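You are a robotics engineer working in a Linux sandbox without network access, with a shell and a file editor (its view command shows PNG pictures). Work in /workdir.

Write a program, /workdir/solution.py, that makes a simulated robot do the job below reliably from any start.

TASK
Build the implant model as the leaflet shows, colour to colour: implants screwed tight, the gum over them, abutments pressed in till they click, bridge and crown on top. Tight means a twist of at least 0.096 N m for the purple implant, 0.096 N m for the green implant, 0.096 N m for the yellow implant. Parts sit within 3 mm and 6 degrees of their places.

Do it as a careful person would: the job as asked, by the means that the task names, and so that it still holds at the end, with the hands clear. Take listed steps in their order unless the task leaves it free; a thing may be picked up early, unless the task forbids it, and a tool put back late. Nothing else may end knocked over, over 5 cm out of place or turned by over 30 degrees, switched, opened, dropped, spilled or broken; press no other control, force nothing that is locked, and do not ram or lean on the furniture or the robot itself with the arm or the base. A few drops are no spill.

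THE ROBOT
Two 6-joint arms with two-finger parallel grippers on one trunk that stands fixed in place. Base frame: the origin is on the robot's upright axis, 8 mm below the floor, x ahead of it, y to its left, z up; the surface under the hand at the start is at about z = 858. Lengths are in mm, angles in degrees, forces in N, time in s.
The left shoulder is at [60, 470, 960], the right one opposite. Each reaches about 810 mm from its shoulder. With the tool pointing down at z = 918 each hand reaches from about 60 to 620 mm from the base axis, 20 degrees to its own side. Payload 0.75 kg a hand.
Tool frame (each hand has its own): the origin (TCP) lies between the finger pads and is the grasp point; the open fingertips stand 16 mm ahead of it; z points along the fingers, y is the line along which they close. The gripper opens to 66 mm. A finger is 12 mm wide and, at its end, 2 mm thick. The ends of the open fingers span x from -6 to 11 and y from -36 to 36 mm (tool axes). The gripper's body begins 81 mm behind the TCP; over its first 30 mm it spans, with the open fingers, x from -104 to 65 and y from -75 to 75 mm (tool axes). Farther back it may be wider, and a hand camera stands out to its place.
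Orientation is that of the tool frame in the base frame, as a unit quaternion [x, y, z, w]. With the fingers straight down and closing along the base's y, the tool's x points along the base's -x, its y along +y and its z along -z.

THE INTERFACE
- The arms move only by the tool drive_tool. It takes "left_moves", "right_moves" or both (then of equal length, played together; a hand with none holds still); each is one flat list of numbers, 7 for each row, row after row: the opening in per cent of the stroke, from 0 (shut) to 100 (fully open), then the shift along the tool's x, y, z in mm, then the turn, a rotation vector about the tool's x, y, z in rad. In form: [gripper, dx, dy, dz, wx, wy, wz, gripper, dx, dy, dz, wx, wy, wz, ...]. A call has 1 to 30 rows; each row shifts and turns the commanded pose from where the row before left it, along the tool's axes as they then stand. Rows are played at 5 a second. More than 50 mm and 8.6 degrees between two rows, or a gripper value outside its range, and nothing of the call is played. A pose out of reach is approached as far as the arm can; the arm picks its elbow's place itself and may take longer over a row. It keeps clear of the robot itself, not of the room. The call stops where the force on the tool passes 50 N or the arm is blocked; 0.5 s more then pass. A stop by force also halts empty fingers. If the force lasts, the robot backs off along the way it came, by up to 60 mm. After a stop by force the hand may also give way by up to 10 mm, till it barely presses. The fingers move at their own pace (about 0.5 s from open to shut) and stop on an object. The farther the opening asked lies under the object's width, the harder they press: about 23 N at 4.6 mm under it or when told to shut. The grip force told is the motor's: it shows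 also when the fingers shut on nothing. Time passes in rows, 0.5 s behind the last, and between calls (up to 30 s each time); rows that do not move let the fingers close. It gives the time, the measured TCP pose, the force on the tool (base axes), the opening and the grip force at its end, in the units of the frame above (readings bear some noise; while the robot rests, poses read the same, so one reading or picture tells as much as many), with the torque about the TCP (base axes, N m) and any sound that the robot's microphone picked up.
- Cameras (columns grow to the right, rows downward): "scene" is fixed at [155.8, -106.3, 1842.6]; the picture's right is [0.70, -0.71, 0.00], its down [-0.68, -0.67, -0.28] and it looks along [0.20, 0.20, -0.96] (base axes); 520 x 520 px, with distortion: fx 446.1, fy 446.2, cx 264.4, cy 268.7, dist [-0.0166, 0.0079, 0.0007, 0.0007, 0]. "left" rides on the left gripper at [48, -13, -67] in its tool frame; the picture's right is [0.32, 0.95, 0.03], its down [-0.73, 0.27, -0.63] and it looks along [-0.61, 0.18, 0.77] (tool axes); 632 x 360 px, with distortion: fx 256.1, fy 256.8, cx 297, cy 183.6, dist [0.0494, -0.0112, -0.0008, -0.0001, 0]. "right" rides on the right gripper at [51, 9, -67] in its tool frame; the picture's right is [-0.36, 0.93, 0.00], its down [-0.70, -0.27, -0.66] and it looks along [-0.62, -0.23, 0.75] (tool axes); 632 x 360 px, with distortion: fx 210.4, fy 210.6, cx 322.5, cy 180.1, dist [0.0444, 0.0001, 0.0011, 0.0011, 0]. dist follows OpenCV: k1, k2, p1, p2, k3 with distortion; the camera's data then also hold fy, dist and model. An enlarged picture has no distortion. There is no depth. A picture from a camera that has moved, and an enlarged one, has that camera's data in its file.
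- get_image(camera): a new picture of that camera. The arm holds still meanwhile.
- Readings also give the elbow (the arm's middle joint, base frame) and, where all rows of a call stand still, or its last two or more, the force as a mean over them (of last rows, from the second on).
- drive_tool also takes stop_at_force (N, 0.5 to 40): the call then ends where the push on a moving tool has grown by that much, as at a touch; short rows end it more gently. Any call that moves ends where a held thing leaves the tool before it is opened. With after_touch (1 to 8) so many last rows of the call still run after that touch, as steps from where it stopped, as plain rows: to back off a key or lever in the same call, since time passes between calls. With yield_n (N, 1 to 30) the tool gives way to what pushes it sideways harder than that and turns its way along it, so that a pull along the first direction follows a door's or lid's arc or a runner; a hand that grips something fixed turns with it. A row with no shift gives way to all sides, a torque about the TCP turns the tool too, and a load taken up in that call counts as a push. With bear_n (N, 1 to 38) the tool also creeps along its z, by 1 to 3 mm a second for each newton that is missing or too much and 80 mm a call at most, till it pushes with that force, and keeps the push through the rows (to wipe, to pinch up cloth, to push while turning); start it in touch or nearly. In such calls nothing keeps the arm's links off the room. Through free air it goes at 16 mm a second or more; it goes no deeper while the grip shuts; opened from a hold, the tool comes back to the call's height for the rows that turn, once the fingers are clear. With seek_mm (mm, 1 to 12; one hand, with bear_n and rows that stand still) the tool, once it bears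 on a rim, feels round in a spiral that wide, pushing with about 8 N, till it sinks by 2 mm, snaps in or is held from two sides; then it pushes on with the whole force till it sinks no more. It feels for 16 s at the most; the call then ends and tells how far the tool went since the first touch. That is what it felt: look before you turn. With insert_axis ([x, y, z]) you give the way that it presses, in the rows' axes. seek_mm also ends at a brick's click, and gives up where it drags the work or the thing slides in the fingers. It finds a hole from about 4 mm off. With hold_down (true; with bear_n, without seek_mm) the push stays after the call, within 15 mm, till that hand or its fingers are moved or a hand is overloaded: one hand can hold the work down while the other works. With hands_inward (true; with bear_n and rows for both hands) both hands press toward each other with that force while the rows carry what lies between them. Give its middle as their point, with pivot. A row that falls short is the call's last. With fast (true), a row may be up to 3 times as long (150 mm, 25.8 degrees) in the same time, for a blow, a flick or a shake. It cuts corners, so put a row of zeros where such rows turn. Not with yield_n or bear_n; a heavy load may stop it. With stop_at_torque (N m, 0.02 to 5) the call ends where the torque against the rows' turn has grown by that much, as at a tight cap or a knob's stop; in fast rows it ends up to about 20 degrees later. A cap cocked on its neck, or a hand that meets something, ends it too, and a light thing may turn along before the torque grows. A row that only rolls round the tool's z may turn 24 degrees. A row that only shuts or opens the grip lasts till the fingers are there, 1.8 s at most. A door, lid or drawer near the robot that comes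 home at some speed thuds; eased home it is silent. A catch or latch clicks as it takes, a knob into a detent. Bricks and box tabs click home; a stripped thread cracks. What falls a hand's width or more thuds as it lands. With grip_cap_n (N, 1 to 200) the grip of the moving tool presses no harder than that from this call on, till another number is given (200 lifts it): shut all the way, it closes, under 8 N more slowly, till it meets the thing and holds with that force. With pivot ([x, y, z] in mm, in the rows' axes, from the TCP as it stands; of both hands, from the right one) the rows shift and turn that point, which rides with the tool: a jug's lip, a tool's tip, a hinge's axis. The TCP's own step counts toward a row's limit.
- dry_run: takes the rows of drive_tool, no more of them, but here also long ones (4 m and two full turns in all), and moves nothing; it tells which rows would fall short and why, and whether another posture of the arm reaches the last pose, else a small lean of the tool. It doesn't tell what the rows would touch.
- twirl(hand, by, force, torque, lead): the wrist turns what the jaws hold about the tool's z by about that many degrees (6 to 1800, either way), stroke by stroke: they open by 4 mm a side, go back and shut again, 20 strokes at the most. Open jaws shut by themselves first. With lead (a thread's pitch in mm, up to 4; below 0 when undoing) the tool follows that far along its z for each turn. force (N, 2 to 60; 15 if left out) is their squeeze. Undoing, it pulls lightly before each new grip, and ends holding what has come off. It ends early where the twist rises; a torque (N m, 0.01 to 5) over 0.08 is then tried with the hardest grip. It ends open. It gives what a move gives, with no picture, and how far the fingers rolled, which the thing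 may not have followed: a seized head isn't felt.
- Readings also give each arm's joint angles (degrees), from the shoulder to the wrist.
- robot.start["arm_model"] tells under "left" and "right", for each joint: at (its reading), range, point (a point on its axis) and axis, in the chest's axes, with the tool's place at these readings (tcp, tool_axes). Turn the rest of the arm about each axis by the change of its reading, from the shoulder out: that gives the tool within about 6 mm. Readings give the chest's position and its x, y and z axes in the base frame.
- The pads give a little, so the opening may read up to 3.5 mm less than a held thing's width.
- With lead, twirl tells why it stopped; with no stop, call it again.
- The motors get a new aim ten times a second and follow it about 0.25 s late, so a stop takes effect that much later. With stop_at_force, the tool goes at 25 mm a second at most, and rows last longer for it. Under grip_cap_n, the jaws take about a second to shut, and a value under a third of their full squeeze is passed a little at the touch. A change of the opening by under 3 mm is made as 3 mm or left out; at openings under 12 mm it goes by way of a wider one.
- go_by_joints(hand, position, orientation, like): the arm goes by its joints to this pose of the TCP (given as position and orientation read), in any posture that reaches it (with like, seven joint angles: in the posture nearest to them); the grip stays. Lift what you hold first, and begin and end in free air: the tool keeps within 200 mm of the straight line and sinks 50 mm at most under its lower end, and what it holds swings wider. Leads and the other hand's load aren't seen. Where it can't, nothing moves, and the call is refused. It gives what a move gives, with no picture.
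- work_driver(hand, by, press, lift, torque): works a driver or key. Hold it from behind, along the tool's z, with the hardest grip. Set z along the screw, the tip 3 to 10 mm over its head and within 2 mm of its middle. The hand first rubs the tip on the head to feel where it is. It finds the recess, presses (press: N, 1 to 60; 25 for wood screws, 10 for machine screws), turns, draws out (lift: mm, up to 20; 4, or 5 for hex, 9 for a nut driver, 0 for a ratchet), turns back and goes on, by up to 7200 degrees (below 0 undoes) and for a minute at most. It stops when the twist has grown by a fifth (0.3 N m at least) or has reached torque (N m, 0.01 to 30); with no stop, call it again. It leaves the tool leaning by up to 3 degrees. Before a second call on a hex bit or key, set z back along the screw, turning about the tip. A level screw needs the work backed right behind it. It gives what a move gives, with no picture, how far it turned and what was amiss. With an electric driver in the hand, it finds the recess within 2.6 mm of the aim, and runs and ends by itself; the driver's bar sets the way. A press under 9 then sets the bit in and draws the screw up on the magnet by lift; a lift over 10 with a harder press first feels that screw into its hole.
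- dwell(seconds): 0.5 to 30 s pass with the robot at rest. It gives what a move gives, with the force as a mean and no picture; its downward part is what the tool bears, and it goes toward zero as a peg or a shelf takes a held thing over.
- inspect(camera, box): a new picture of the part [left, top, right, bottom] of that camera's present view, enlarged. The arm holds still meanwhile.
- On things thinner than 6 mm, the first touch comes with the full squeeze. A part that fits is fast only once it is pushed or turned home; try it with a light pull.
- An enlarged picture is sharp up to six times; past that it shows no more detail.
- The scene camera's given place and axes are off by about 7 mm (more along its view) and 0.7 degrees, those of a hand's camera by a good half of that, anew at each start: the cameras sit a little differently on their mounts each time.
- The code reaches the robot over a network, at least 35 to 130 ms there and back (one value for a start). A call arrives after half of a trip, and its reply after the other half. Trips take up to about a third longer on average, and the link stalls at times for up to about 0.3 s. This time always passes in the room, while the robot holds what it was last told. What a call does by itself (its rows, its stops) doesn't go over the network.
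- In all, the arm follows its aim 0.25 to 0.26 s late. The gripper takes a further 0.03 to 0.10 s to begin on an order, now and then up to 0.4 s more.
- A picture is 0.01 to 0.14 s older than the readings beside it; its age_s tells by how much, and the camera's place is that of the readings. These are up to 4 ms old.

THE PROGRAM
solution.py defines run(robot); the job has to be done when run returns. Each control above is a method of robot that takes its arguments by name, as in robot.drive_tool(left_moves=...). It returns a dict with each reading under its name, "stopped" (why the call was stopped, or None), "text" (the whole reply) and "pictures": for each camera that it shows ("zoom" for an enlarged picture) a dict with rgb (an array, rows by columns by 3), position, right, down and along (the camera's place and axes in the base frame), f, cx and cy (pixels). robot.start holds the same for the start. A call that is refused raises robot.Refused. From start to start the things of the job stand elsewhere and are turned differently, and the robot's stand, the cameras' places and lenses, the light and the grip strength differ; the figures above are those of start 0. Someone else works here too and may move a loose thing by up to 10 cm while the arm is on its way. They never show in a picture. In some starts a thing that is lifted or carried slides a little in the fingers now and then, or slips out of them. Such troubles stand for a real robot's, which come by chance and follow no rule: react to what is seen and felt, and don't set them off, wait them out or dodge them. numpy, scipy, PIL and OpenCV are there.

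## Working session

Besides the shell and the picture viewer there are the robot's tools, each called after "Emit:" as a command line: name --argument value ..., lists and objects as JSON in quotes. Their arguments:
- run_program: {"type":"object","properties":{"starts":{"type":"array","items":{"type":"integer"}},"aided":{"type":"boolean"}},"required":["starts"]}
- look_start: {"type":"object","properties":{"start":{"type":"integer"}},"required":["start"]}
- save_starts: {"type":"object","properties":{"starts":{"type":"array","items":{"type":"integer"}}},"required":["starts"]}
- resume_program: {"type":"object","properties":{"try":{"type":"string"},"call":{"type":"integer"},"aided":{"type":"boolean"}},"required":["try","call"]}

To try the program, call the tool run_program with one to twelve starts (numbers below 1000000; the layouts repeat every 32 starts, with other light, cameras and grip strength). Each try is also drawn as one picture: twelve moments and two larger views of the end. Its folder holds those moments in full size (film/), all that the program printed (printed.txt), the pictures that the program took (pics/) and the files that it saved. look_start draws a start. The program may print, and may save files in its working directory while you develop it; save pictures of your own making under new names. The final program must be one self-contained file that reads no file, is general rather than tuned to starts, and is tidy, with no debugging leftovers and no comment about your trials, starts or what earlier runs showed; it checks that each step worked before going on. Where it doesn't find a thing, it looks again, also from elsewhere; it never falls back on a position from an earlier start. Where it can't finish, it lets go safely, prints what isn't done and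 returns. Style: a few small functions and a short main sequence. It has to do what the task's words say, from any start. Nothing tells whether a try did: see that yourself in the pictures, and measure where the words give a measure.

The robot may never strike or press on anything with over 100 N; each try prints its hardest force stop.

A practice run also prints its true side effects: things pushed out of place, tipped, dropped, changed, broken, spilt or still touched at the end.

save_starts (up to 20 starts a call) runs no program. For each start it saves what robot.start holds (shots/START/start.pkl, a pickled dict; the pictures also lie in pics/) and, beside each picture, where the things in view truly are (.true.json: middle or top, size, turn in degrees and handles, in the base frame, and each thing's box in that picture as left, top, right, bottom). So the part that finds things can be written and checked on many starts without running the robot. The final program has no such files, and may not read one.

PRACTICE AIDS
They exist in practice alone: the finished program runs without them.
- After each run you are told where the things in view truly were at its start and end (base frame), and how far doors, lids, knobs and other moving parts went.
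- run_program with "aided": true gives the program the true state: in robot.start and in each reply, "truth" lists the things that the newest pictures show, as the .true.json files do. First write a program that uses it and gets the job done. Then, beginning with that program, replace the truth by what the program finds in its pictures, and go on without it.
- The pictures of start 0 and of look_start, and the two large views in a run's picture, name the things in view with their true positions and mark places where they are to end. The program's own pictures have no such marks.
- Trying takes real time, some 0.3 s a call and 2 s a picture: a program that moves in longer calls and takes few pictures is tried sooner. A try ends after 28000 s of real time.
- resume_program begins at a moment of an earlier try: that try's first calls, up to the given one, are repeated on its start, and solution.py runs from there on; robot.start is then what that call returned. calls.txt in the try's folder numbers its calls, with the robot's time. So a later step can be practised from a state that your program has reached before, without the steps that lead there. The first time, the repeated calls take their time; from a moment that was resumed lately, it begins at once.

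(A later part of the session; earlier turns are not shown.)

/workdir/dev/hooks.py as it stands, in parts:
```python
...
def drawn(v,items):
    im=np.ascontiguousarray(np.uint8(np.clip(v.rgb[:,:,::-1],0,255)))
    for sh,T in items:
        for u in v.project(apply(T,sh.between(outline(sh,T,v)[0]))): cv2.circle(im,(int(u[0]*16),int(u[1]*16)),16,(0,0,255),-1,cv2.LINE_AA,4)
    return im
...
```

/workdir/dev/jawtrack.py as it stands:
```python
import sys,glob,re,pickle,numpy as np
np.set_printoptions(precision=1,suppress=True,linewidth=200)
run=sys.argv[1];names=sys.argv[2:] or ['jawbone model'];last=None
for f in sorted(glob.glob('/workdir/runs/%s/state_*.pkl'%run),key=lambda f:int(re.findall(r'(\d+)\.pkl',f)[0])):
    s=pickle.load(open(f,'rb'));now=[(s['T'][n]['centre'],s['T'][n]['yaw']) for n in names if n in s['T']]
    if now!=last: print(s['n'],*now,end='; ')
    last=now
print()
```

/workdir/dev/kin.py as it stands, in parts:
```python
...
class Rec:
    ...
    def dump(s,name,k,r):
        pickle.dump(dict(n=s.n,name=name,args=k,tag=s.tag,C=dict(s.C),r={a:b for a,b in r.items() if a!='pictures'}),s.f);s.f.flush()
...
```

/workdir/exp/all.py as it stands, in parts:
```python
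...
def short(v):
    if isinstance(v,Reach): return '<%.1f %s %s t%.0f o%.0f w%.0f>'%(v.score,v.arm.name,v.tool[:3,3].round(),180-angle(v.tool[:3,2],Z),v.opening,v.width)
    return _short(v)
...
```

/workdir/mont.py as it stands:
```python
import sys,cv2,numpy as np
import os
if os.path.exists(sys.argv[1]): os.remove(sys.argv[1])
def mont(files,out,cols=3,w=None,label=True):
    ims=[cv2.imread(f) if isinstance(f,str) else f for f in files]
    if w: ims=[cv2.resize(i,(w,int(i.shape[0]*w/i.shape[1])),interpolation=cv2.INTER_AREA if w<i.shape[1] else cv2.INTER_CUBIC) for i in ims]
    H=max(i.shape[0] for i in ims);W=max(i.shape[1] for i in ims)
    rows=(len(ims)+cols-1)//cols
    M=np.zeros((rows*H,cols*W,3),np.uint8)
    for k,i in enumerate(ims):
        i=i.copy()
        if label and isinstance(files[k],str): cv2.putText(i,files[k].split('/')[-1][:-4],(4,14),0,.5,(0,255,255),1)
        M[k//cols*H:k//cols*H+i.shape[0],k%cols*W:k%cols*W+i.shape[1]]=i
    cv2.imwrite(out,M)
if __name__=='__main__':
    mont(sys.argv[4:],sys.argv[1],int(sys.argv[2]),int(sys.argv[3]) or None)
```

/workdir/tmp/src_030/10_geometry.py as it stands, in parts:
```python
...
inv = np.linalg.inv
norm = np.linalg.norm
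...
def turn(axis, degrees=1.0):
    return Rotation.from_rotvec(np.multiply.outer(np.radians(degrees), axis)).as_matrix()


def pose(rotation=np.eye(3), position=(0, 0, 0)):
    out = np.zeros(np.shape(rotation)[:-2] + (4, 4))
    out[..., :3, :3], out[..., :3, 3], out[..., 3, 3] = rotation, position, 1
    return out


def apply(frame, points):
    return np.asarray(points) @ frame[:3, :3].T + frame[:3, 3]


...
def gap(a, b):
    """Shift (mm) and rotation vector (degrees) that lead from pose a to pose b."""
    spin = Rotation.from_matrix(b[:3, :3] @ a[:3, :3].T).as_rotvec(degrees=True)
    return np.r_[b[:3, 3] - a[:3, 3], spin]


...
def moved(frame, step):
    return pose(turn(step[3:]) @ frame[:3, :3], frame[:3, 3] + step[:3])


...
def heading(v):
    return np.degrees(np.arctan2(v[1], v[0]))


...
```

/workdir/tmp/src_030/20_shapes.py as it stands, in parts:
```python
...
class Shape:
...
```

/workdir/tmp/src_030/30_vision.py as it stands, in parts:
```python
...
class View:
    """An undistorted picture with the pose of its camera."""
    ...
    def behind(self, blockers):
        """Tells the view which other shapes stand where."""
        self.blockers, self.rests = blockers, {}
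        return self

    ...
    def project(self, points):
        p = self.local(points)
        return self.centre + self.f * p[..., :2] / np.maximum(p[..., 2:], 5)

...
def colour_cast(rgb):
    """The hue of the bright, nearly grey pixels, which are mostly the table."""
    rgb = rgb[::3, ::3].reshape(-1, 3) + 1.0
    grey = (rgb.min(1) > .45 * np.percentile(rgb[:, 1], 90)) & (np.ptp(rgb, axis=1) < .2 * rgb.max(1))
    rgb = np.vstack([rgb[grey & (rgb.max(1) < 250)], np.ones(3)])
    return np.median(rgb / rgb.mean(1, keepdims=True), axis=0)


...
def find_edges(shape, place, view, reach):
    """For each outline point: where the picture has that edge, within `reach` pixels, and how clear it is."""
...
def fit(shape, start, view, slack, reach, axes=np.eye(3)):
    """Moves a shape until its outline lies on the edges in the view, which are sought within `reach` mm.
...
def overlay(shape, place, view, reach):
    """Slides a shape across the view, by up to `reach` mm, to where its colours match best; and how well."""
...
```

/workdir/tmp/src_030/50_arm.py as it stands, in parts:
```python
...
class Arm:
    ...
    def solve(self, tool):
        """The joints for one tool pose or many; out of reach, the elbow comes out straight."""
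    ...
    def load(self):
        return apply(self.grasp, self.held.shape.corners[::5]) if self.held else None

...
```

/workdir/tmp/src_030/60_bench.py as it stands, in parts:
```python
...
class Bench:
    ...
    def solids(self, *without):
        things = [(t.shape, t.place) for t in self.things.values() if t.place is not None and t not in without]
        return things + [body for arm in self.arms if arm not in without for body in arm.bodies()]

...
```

View /workdir/tmp/m.png

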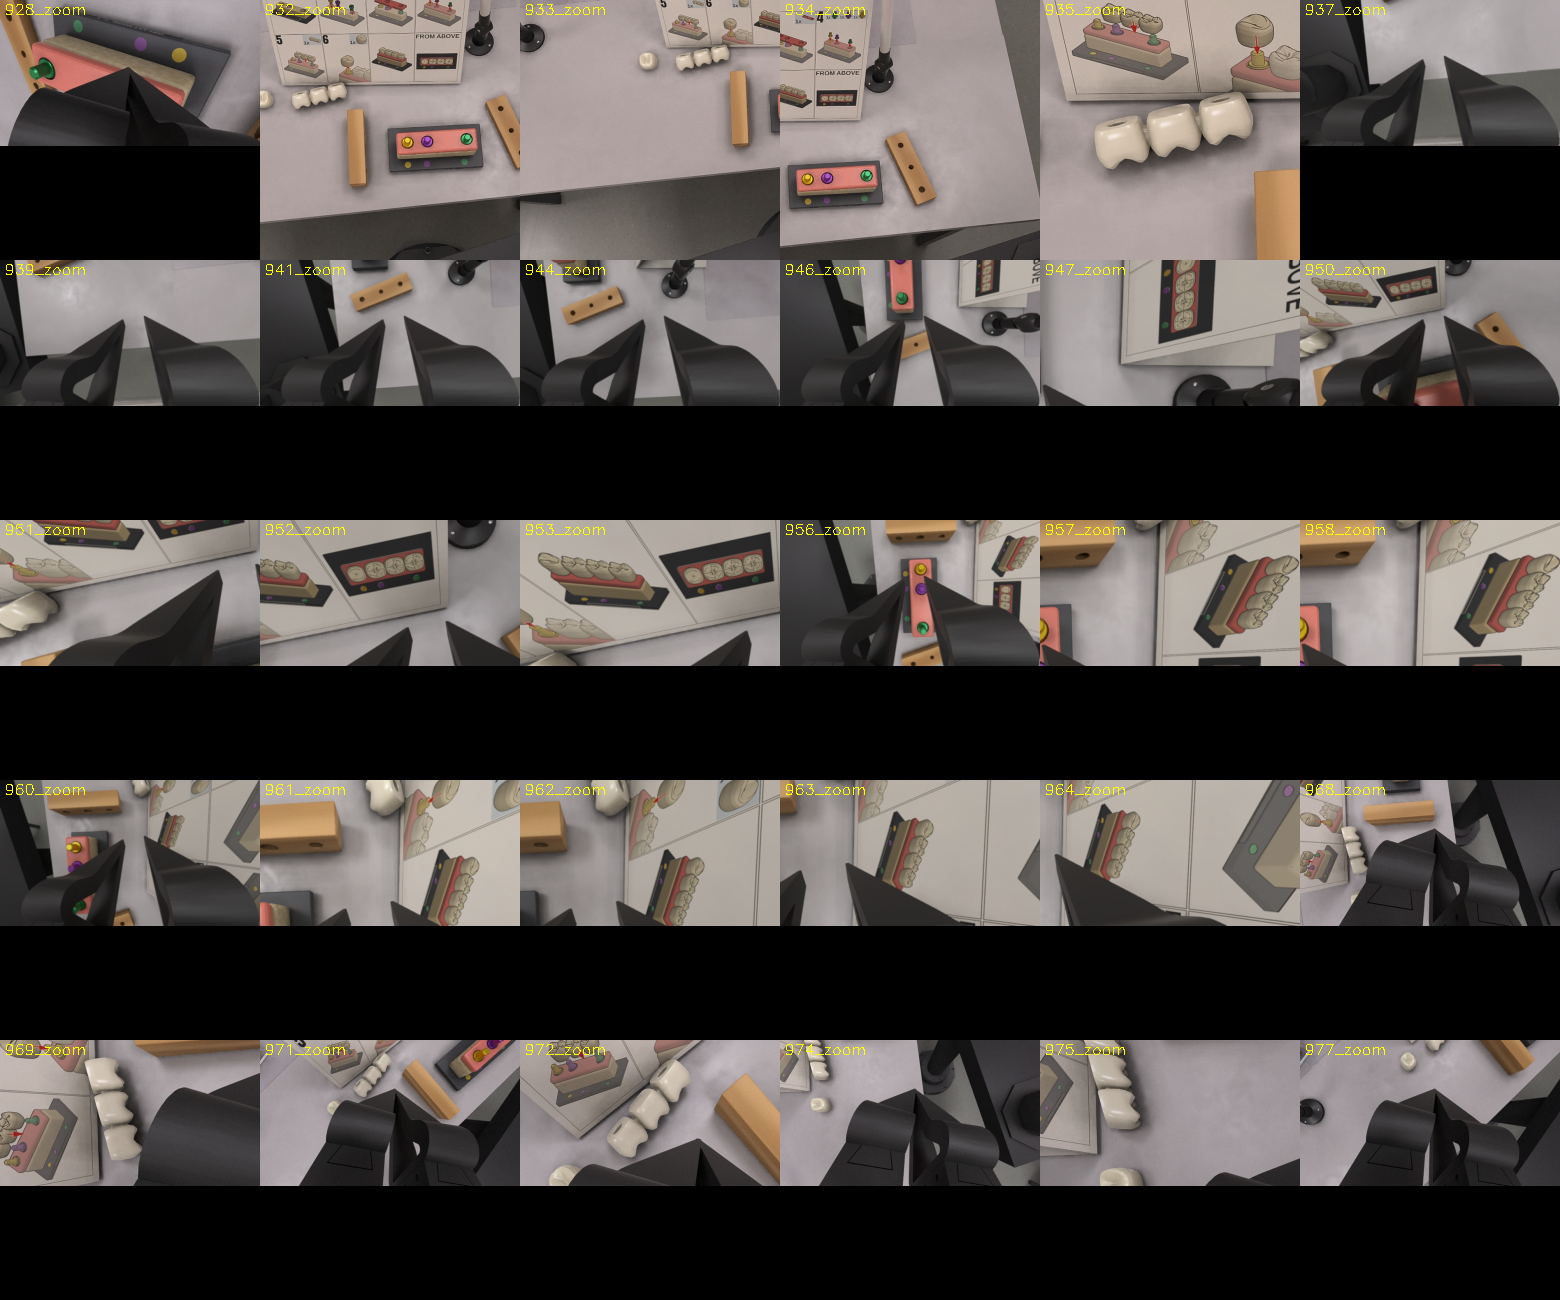

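```bash
cd /workdir; python mont.py tmp/m.png 2 700 runs/030_start21/pics/935_zoom.png runs/030_start21/pics/972_zoom.png; python dev/jawtrack.py 030_start21 'dental bridge' 2>&1 | tail -3; grep -o "TRUE *=.*" dev/hooks.py; cat dev/hooks.py | head -120
```

```text
116 ([538.0, 179.0, 866.0], 65.0); 
TRUE={'jaw':'jawbone model','gum':'gum mask','bridge':'dental bridge','crown':'single crown','tall stand':'implant stand','low stand':'abutment stand','leaflet':'implant model leaflet'}

# ======== DEV HOOKS
import sys,time,pickle,os,traceback
np.set_printoptions(precision=1,suppress=True,linewidth=200)
class Spy:
    def __init__(s,robot):
        s.robot=robot;s.n=0;s.start=robot.start;s.Refused=robot.Refused;s.T={};s.clock=0;s.see(robot.start);s.t0=time.time();s.pic=0;s.log=open('moves.txt','w',buffering=1)
    def see(s,r):
        s.T.update({t['name']:t for t in r.get('truth') or []});s.clock=r.get('clock',s.clock)
    def __getattr__(s,name):
        def f(**k):
            s.n+=1;r=getattr(s.robot,name)(**k);s.see(r);s.pic+=name in('inspect','get_image')
            extra=[l for l in r['text'].split('\n') if l and not l.startswith(('clock','left_','right_','chest','left joints','right joints','stops so far'))] if name not in('inspect','get_image') else []
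            h=k.get('hand') or ('left' if 'left_moves' in k else 'right' if 'right_moves' in k else None)
            if h: print(s.n,sys._getframe(2).f_code.co_name,sys._getframe(3).f_code.co_name,h[0],r[h+'_position'],np.delete(r[h+'_joint angles'],2),r[h+'_gripper_width'],'F',r[h+'_contact_force'],r[h+'_moment'],file=s.log)
            if extra or r['stopped']: print('   <%d %s>'%(s.n,name),r['stopped'] or '','' if r['stopped'] else ' | '.join(extra)[:200])
            return r
        return f
SPY=None
def short(v):
    if isinstance(v,(Thing,Arm,Camera)): return v.name
    if isinstance(v,np.ndarray) and v.shape==(4,4): return '%s t%.1f/%.0f h%.1f'%(v[:3,3],angle(v[:3,2],Z),heading(v[:3,2]),heading(v[:3,0]))
    if isinstance(v,float): return '%.2f'%v
    if isinstance(v,(Bench,View)): return ''
    if isinstance(v,(tuple,list)): return '('+' '.join(short(x) for x in v[:9]).strip()+')'
    return str(v)[:90]
DEPTH=[0]
def trace(*names,enter=False):
    for name in names:
        owner,_,n=name.rpartition('.')
        if not owner and n not in globals(): continue
        f=getattr(globals()[owner],n) if owner else globals()[n]
        def g(*a,f=f,n=n,**k):
            head=lambda:'%s[%d %.0fs] %s%s'%(' '*DEPTH[0],SPY.n,SPY.clock,n,short(a))
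            if enter: print(head())
            DEPTH[0]+=1
            try: r=f(*a,**k)
            except Exception as e: print(' '*DEPTH[0],n,'RAISED',repr(e)[:200]);raise
            finally: DEPTH[0]-=1
            if not enter: print(head(),'->',short(r))
            elif r is not None: print(' '*DEPTH[0],n,'->',short(r))
            return r
        setattr(globals()[owner],n,g) if owner else globals().update({n:g})
def drawn(v,items):
    im=np.ascontiguousarray(np.uint8(np.clip(v.rgb[:,:,::-1],0,255)))
    for sh,T in items:
        for u in v.project(apply(T,sh.between(outline(sh,T,v)[0]))): cv2.circle(im,(int(u[0]*16),int(u[1]*16)),16,(0,0,255),-1,cv2.LINE_AA,4)
    return im
_fit=Thing.fit;BEST={}
def fit_hook(self,start,view,*a):
    r=_fit(self,start,view,*a);key='fits/%04d_%s.jpg'%(SPY.n,self.name.replace(' ','_'))
    if r[1]>=BEST.get(key,0):
        BEST[key]=r[1];im=drawn(view,[(self.shapes[-1],r[0])]);cv2.putText(im,'%.2f'%r[1],(4,im.shape[0]-8),0,.8,(0,0,255),2);cv2.imwrite(key,im)
    return r
Thing.fit=fit_hook
TRUE={'jaw':'jawbone model','gum':'gum mask','bridge':'dental bridge','crown':'single crown','tall stand':'implant stand','low stand':'abutment stand','leaflet':'implant model leaflet'}
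def compare(b,names=None):
    j=SPY.T.get('jawbone model');o=b.jaw.middle()-j['centre'] if j else np.zeros(3)
    for n,t in b.things.items():
        if names and n not in names: continue
        r=SPY.T.get(TRUE.get(n,n))
        print('  =',n,None if t.place is None else short(t.place),*(['| err',None if t.place is None else t.middle()-o-r['centre'],'true',r['centre'],r['tilt'],r['yaw']] if r else []))
def snapshot(b):
    st=dict(table=b.table,things={n:{k:v for k,v in vars(t).items() if k not in('shape','shapes','models','attitudes','odd')} for n,t in b.things.items()},
      cams=[(c.mount,c.whites,c.whole) for c in [a.camera for a in b.arms]+[b.scene]],
      arms=[dict({k:getattr(a,k) for k in('offsets','slack','opening','grasp','aim','clicks')},held=a.held and a.held.name) for a in b.arms],
      reply={k:v for a in b.arms for k,v in a.reply.items() if k.startswith(a.name)},n=SPY.n,T=SPY.T,extra={},homes={t.name:p for t,p in b.homes.items()},top=b.top.corners)
    pickle.dump(st,open('state_%d.pkl'%SPY.n,'wb'));print('SNAPSHOT',SPY.n)
def restore(robot,path):
    st=pickle.load(open(path,'rb'));robot.start={**st['reply'],'pictures':dict(zip(('left','right','scene'),[c[2] for c in st['cams']]))};robot.n=st['n'];robot.T={**st['T'],**robot.T}
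    robot.start['clock']=0;b=Bench(robot);b.table=st['table'];b.top=Piece(st['top']);b.homes={b.things[n]:p for n,p in st.get('homes',{}).items()}
    for n,d in st['things'].items(): vars(b.things[n]).update(d);b.things[n].resize(d['scale'])
    if b.things['gum'].level is not None: b.fix(b.things['gum'],0)
    for c,d in zip([a.camera for a in b.arms]+[b.scene],st['cams']): c.mount,c.whites=d[:2]
    for a,d in zip(b.arms,st['arms']): vars(a).update(d);a.held=b.things.get(d['held']);a.note(robot.start)
    return b
def begin(robot):
    global SPY
    sys.stdout=open('out.txt','w',buffering=1);os.makedirs('fits',exist_ok=True);SPY=Spy(robot);return SPY
def st(arm,tag=''): print('   ',tag,SPY.n,'tool',short(arm.tool),'lag',np.round(arm.aim+arm.offsets-arm.joints,1),'w',arm.width,'F',arm.reply[arm.name+'_contact_force'],arm.reply[arm.name+'_moment'],arm.held and short(inv(B.seat(arm.held,0))@arm.held.place) or '')
def tr(b,*names):
    b.scene.look(b.jaw.corners(),20)
    print('    T',*[(n,r['centre'],r['tilt'],r['yaw']) for n in ('jaw',)+names for r in [SPY.T[TRUE.get(n,n)]]])
def after(name,f):
    owner,_,n=name.rpartition('.');o=getattr(globals()[owner],n) if owner else globals()[n]
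    def g(*a,**k):
        r=o(*a,**k);f(*a);return r
    setattr(globals()[owner],n,g) if owner else globals().update({n:g})
```

View /workdir/tmp/m.png

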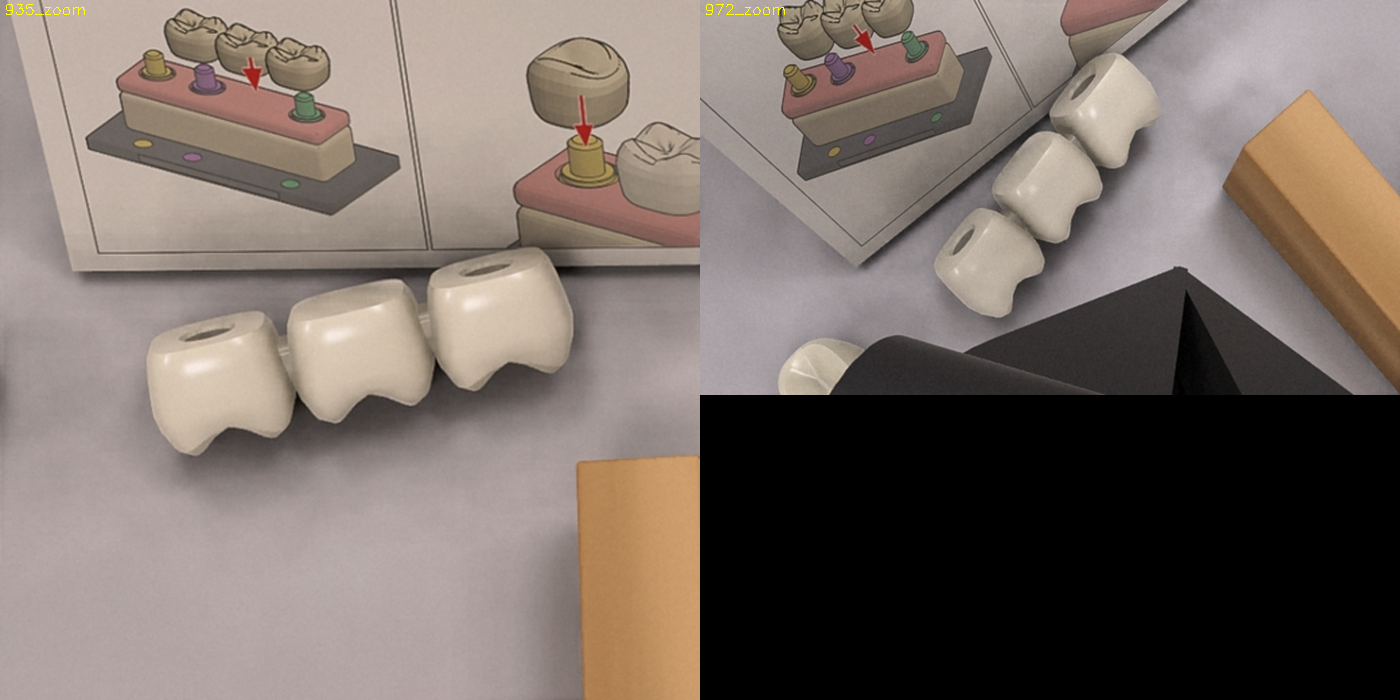

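```bash
cd /workdir; cat runs/030_start21/pics/935_zoom.json | head -c 900; echo; ls runs/0{28,30}*/fits/*_bridge.pkl | wc -l; ls runs/0{28,30}*/fits/*_crown.pkl | wc -l; nproc; cat sub.py build.py; grep -h "V bridge\|V crown" runs/030*/out.txt | head -12; python - <<'EOF'
import json,glob
for s in (0,3,21):
    for f in glob.glob('/workdir/shots/%d/pics/*scene.true.json'%s):
        d=json.load(open(f)); d=d if isinstance(d,list) else d.get('things',d)
        print([(t['name'],t['size']) for t in d if t['name'] in('dental bridge','single crown','jawbone model')])
EOF
```

```text
{"position": [190.4, 62.6, 1888.6], "right": [-0.3023, -0.9532, 0.0], "down": [-0.9311, 0.2953, -0.2143], "along": [0.2043, -0.0648, -0.9768], "f": 2747.1, "cx": 709.2, "cy": 614.5, "age_s": 0.049}
96
92
2
import glob
def sub(a,b):
    hits=[f for f in glob.glob('/workdir/src/*.py')+['/workdir/dev/hooks.py'] if a in open(f).read()]
    assert len(hits)==1,(len(hits),a)
    s=open(hits[0]).read();assert s.count(a)==1,(s.count(a),a);open(hits[0],'w').write(s.replace(a,b))
def redef(name,new):
    "replace a def (top-level or method) by new text"
    import re
    hits=[(f,m) for f in glob.glob('/workdir/src/*.py') for m in re.finditer(r'^( *)def %s\('%name,open(f).read(),re.M)]
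    ind=len(new)-len(new.lstrip(' '))
    if new: hits=[h for h in hits if len(h[1][1])==ind]
    assert len(hits)==1,(len(hits),name)
    f,m=hits[0];s=open(f).read();e=re.compile(r'\n+(?= {0,%d}[^ \n])|\n+\Z'%len(m[1])).search(s,m.end())
    open(f,'w').write(s[:m.start()]+(new.rstrip('\n')+s[e.start():] if new else s[e.end():]))
import glob,sys
src=''.join(open(f).read() for f in sorted(glob.glob('/workdir/src/*.py'))).rstrip()+'\n'
open('/workdir/dev/core.py','w').write(src)
if sys.argv[1:]==['final']: open('/workdir/solution.py','w').write(src)
elif sys.argv[1:]: open('/workdir/solution.py','w').write(src+open('/workdir/dev/hooks.py').read()+open('/workdir/exp/%s.py'%sys.argv[1]).read())
compile(src,'core','exec')
import dis,builtins,types
def names(c):
    for i in dis.get_instructions(c): yield i.opname,i.argval
    for k in c.co_consts:
        if isinstance(k,types.CodeType): yield from names(k)
N=[(o,a) for o,a in names(compile(open('/workdir/solution.py').read(),'s','exec')) if isinstance(a,str)]
und={a for o,a in N if o in('LOAD_GLOBAL','LOAD_NAME')}-{a for o,a in N if o in('STORE_NAME','STORE_GLOBAL')}-set(dir(builtins))
if und: print('UNDEFINED',und)
  V bridge [ 0.7 -0.2  0.7] 0 0.0
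  V crown [-1.  -0.2  0.7] 0 0.0
  V bridge [ 0.3 -0.2  0.2] 0 0.0
  V crown [ 0.2 -0.3  0.2] 0 1.0
  V bridge [ 1.1 -0.4 -0.6] 0 0.0
  V crown [ 0.  -0.2 -0.6] 0 -180.0
  V bridge [0.3 0.5 0.2] 0 -180.0
  V crown [0.3 0.2 0.2] 0 -178.0
  V bridge [-0.9  0.2  1. ] 0 0.0
  V crown [-0.3 -0.5  1. ] 0 0.0
  V bridge [-273.1  136.   -71.1] 124 -170.0
  V crown [-318.6  138.   -73.1] 0 93.0
[('single crown', [35.0, 35.0, 31.0]), ('dental bridge', [118.0, 35.0, 31.0]), ('jawbone model', [196.0, 93.0, 53.0])]
[('single crown', [37.0, 37.0, 33.0]), ('dental bridge', [125.0, 37.0, 33.0]), ('jawbone model', [207.0, 99.0, 56.0])]
```

```bash
cd /workdir/dev; cat > toothfit.py <<'EOF'
from off import *
import json
from scipy.sparse import lil_matrix
def jview(run,n,white=None):
    d=json.load(open('/workdir/runs/%s/pics/%03d_zoom.json'%(run,n)));d['rgb']=cv2.imread('/workdir/runs/%s/pics/%03d_zoom.png'%(run,n))[:,:,::-1]
    cam=pose(Rotation.from_matrix(np.transpose([d[k] for k in('right','down','along')])).as_matrix(),d['position'])
    return View(d,cam,colour_cast(d['rgb']) if white is None else white)
def pview(f):
    d=pickle.load(open(f,'rb'));v=View(dict(rgb=d['rgb'],f=d['f'],cx=d['centre'][0],cy=d['centre'][1]),d['camera'],1)
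    return v.behind([(Shape(m),pl) for m,pl in d['blockers']]),d
def halves(rings,squareness,cusps,x=0):
    for side in (0,1):
        a=np.radians(np.linspace(-99,99,23)+180*side+90*(cusps==2))
        r=(abs(np.cos(a))**squareness+abs(np.sin(a))**squareness)**(-1/squareness)
        yield np.vstack([np.c_[x+hx*r*np.cos(a),hy*r*np.sin(a),z-w*np.cos(cusps*a)] for z,hx,hy,w in rings]),'ivory'
def model(kind,p):
    rings=[(0,p[0],p[1],0),(5,p[2],p[3],0),(12,p[4],p[5],0),(19,p[6],p[7],0),(p[8],p[9],p[10],p[11]),(p[12],p[13],p[14],p[15])]
    return [h for x in ((-42,0,42) if kind=='bridge' else (0,)) for h in halves(rings,p[16],4 if kind=='bridge' else 2,x)]
def bundle(kind,p,obs,rounds=4):
    p0=p.copy()
    for it in range(rounds):
        E=[]
        for o in obs:
            sh=Shape(model(kind,p),o['scale']);v=o['view'];zoom=v.f/norm(o['place'][:3,3]-v.eye)
            E.append((*find_edges(sh,o['place'],v,np.clip((3 if it<2 else 1.5)*zoom,3,60)),zoom))
        def res(o,e,corners,step):
            found,seen,clear,zoom=e;c=corners*o['scale'];a,b=c[found[:,0].astype(int)],c[found[:,1].astype(int)]
            pl=moved(o['place'],step)
            return np.r_[np.sum(found[:,3:5]*(seen-o['view'].project(apply(pl,a+(b-a)*found[:,2:3]))),1)/zoom*np.sqrt(clear)*o['w'],3*gap(o['prior'],pl)/o['slack']]
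        for gn in range(3):
            C=lambda q:np.vstack([m[0] for m in model(kind,q)]);c0=C(p);cs=[C(p+.01*d) for d in np.eye(len(p))]
            H=np.eye(len(p))*3;g=3*(p0-p);keep=[];tot=[]
            for o,e in zip(obs,E):
                r=res(o,e,c0,np.zeros(6));w=1/np.sqrt(1+(r/o['w']/.8)**2);w[-6:]=1;tot+=list(r[:-6]/o['w'])
                A=np.transpose([(res(o,e,c,np.zeros(6))-r)/.01 for c in cs])*w[:,None];B=np.transpose([(res(o,e,c0,.01*d)-r)/.01 for d in np.eye(6)])*w[:,None];r=r*w
                K=inv(B.T@B)@B.T;Ar=A-B@(K@A);H+=Ar.T@Ar;g-=Ar.T@r;keep.append((K,A,r))
            d=np.linalg.solve(H,g);p=p+d
            for o,(K,A,r) in zip(obs,keep): o['place']=moved(o['place'],-K@(r+A@d))
        print(it,np.round(p,1).tolist(),np.percentile(np.abs(tot),[50,80,90]).round(2).tolist())
    return p
def gather(kind):
    obs=[]
    for f in sorted(glob.glob('/workdir/runs/0[23][08]_*/fits/*_%s.pkl'%kind)):
        v,d=pview(f)
        if d['result'][1]<.6: continue
        pl=d['result'][0];prior=pl;slack=np.array([3,3,2,3,3,3.])
        if d['who']!='check_hold':
            run=f.split('/')[3];b=load(run);z=b.table if d['who']=='glimpse' else b.table+d['scale']*(57+17)
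            if abs(z-pl[2,3])>8: continue
            prior=pose(turn(Z,heading(pl[:,0])),[*pl[:2,3],z]);slack=np.array([5,5,1,.3,.3,5])
        obs.append(dict(view=v,scale=d['scale'],place=pl,prior=prior,slack=slack,w=1,f=f,who=d['who']))
    return obs
EOF
python - <<'EOF'
from toothfit import *
b=load('030_start21');s=b.jaw.scale
p=np.array([15.6,14.9,18.2,18.3,19.8,18.7,20.8,18.4,25.9,20.4,17.4,1.5,29.5,18.2,14.8,3.7,3.2])
sh=Shape(model('bridge',p),s);obs=[];ims=[]
for n,cam in ((935,b.scene),(969,b.arms[0].camera),(972,b.arms[0].camera),(975,b.arms[0].camera)):
    v=jview('030_start21',n,np.median(cam.whites,0));best=(None,0)
    for roll in (-110,-124):
        R=turn(Z,-78)@turn(X,roll if 0 else -roll);pl=pose(R,np.array([603,128,b.table+17])-R@sh.middle)
        pl=overlay(sh,pl,v.behind(b.solids(b.things['bridge'],*b.arms)),40)[0];v.behind([])
        for reach in (8,4,3): pl,sc=fit(sh,pl,v,[10,10,10,15,15,15],reach)
        print(n,roll,short(pl),round(sc,2));best=max(best,(pl,sc),key=lambda x:x[1])
    ims.append(drawn(v,[(sh,best[0])]));cv2.imwrite('/workdir/tmp/b%d.png'%n,ims[-1])
    obs.append(dict(n=n,place=best[0]))
pickle.dump(obs,open('/workdir/tmp/side.pkl','wb'))
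EOF
cd ..; python mont.py tmp/m.png 4 390 tmp/b935.png tmp/b969.png tmp/b972.png tmp/b975.png
```

```text
935 -110 [604.9 115.8 877.9] t103.1/177 h-91.2 0.72
935 -124 [603.2 115.5 883.6] t119.2/177 h-94.5 0.77
969 -110 [615.7 132.2 866. ] t125.5/178 h-92.2 0.58
969 -124 [615.4 132.2 866.1] t124.7/178 h-91.9 0.58
972 -110 [625.  124.4 873.2] t119.1/179 h-90.6 0.83
972 -124 [625.  124.4 873.2] t119.1/179 h-90.6 0.83
975 -110 [623.8 134.  856.5] t123.3/178 h-91.3 0.59
975 -124 [624.2 134.  856. ] t123.1/178 h-90.9 0.59
```

View /workdir/tmp/m.png

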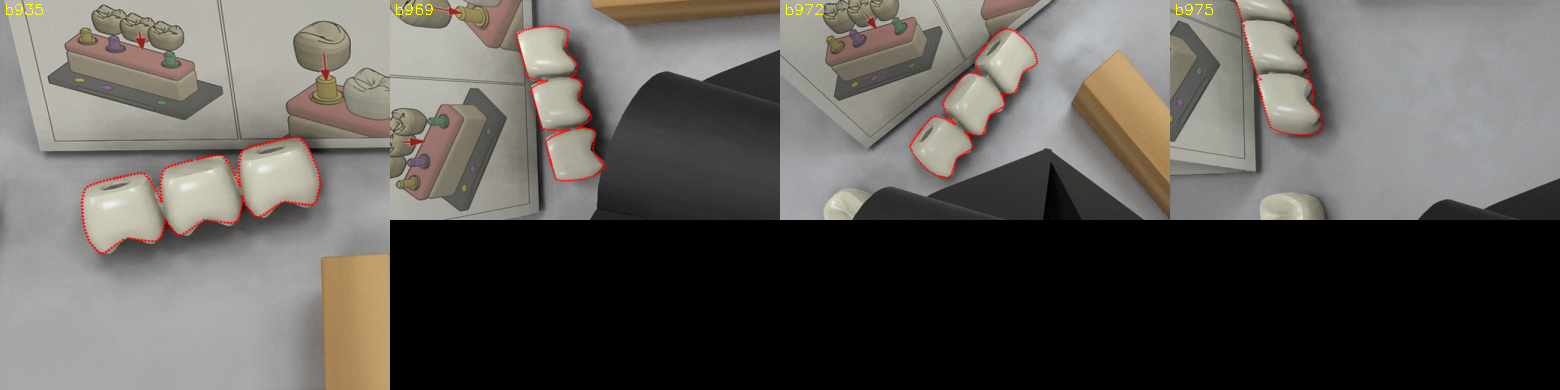

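```bash
cd /workdir/dev; timeout 570 python - <<'EOF'
from toothfit import *
b=load('030_start21');s=b.jaw.scale
obs=gather('bridge');print(len(obs))
for o,cam in zip(pickle.load(open('/workdir/tmp/side.pkl','rb')),(b.scene,*[b.arms[0].camera]*3)):
    obs.append(dict(view=jview('030_start21',o['n'],np.median(cam.whites,0)),scale=s,place=o['place'],prior=o['place'],slack=np.array([20,20,20,6,6,6.]),w=3,who='side'))
p=np.array([15.6,14.9,18.2,18.3,19.8,18.7,20.8,18.4,25.9,20.4,17.4,1.5,29.5,18.2,14.8,3.7,3.2])
p=bundle('bridge',p,obs,5)
for who in ('glimpse','sits'): print(who,np.round([gap(o['prior'],o['place'])[2] for o in obs if o['who']==who],1))
for i,o in enumerate(obs[-4:]+obs[:12:3]): cv2.imwrite('/workdir/tmp/b%d.png'%i,drawn(o['view'],[(Shape(model('bridge',p),o['scale']),o['place'])]))
obs=gather('crown');print(len(obs))
p=np.array([12.7,12.9,16,18,17.3,18.5,18.1,18.1,26.7,18.1,17.1,1.3,31,16.3,14.9,2.8,2.5])
p=bundle('crown',p,obs,5)
for who in ('glimpse','sits'): print(who,np.round([gap(o['prior'],o['place'])[2] for o in obs if o['who']==who],1))
for i,o in enumerate(obs[:8:2]): cv2.imwrite('/workdir/tmp/c%d.png'%i,drawn(o['view'],[(Shape(model('crown',p),o['scale']),o['place'])]))
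EOF
cd ..; python mont.py tmp/m.png 4 390 tmp/b[1-7].png tmp/c[0-3].png tmp/b0.png
```

```text
87
0 [16.6, 16.0, 19.1, 18.7, 20.3, 18.9, 21.3, 18.4, 24.1, 20.6, 17.6, 1.1, 28.5, 17.3, 14.7, 4.1, 3.3] [0.16, 0.4, 0.66]
1 [17.0, 16.5, 19.1, 18.8, 20.4, 18.9, 21.3, 18.5, 24.3, 20.5, 17.4, 1.2, 28.1, 17.0, 14.7, 4.6, 3.2] [0.16, 0.38, 0.63]
2 [17.0, 16.5, 19.1, 18.8, 20.3, 18.9, 21.3, 18.5, 24.4, 20.4, 17.3, 1.4, 28.1, 16.8, 14.7, 4.6, 3.2] [0.14, 0.34, 0.56]
3 [17.0, 16.5, 19.1, 18.9, 20.3, 18.9, 21.3, 18.5, 24.5, 20.4, 17.3, 1.5, 28.1, 16.8, 14.6, 4.6, 3.2] [0.14, 0.34, 0.55]
4 [17.0, 16.6, 19.1, 18.9, 20.3, 18.9, 21.3, 18.5, 24.5, 20.4, 17.3, 1.5, 28.1, 16.7, 14.6, 4.6, 3.2] [0.14, 0.35, 0.56]
glimpse [-0.2 -0.6 -0.1  0.5 -0.5 -0.1 -0.8 -0.6 -0.6 -1.  -0.4 -0.5  0.1 -0.4 -0.3 -0.5 -0.1  0.8 -0.4  0.  -0.4 -0.8 -0.9 -0.1 -0.4 -0.3]
sits [-0.2 -0.1  0.6 -0.2 -0.2 -0.   0.1 -0.1 -0.1 -0.3  0.1 -0.1  0.1 -0.1 -0. ]
69
0 [12.4, 13.1, 16.0, 18.3, 17.4, 18.5, 18.3, 18.1, 25.7, 18.2, 17.2, 1.0, 30.3, 16.5, 14.9, 2.8, 2.6] [0.12, 0.25, 0.39]
1 [12.5, 13.1, 16.0, 18.4, 17.4, 18.4, 18.3, 18.1, 25.6, 18.2, 17.2, 1.0, 30.3, 16.5, 14.9, 2.7, 2.6] [0.13, 0.26, 0.41]
2 [12.4, 13.2, 16.1, 18.4, 17.5, 18.4, 18.3, 18.1, 25.6, 18.2, 17.3, 1.0, 30.2, 16.5, 14.9, 2.8, 2.6] [0.12, 0.24, 0.36]
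3 [12.4, 13.2, 16.1, 18.4, 17.5, 18.4, 18.3, 18.1, 25.6, 18.2, 17.2, 1.0, 30.2, 16.5, 14.9, 2.8, 2.6] [0.11, 0.24, 0.35]
4 [12.5, 13.1, 16.1, 18.4, 17.5, 18.4, 18.3, 18.1, 25.5, 18.2, 17.2, 1.1, 30.3, 16.5, 14.9, 2.8, 2.6] [0.12, 0.26, 0.38]
glimpse [-0.1 -0.2 -0.3 -0.1 -0.2 -0.1 -0.8  0.  -0.5  0.  -0.1  0.   0.2  0.1  0.2 -0.2 -0.2 -0. ]
sits [-0.2  0.2  0.1 -0.   0.1  0.1  0.1  0.1  0.2  0.2  0.   0.1  0.1  0.1]
```

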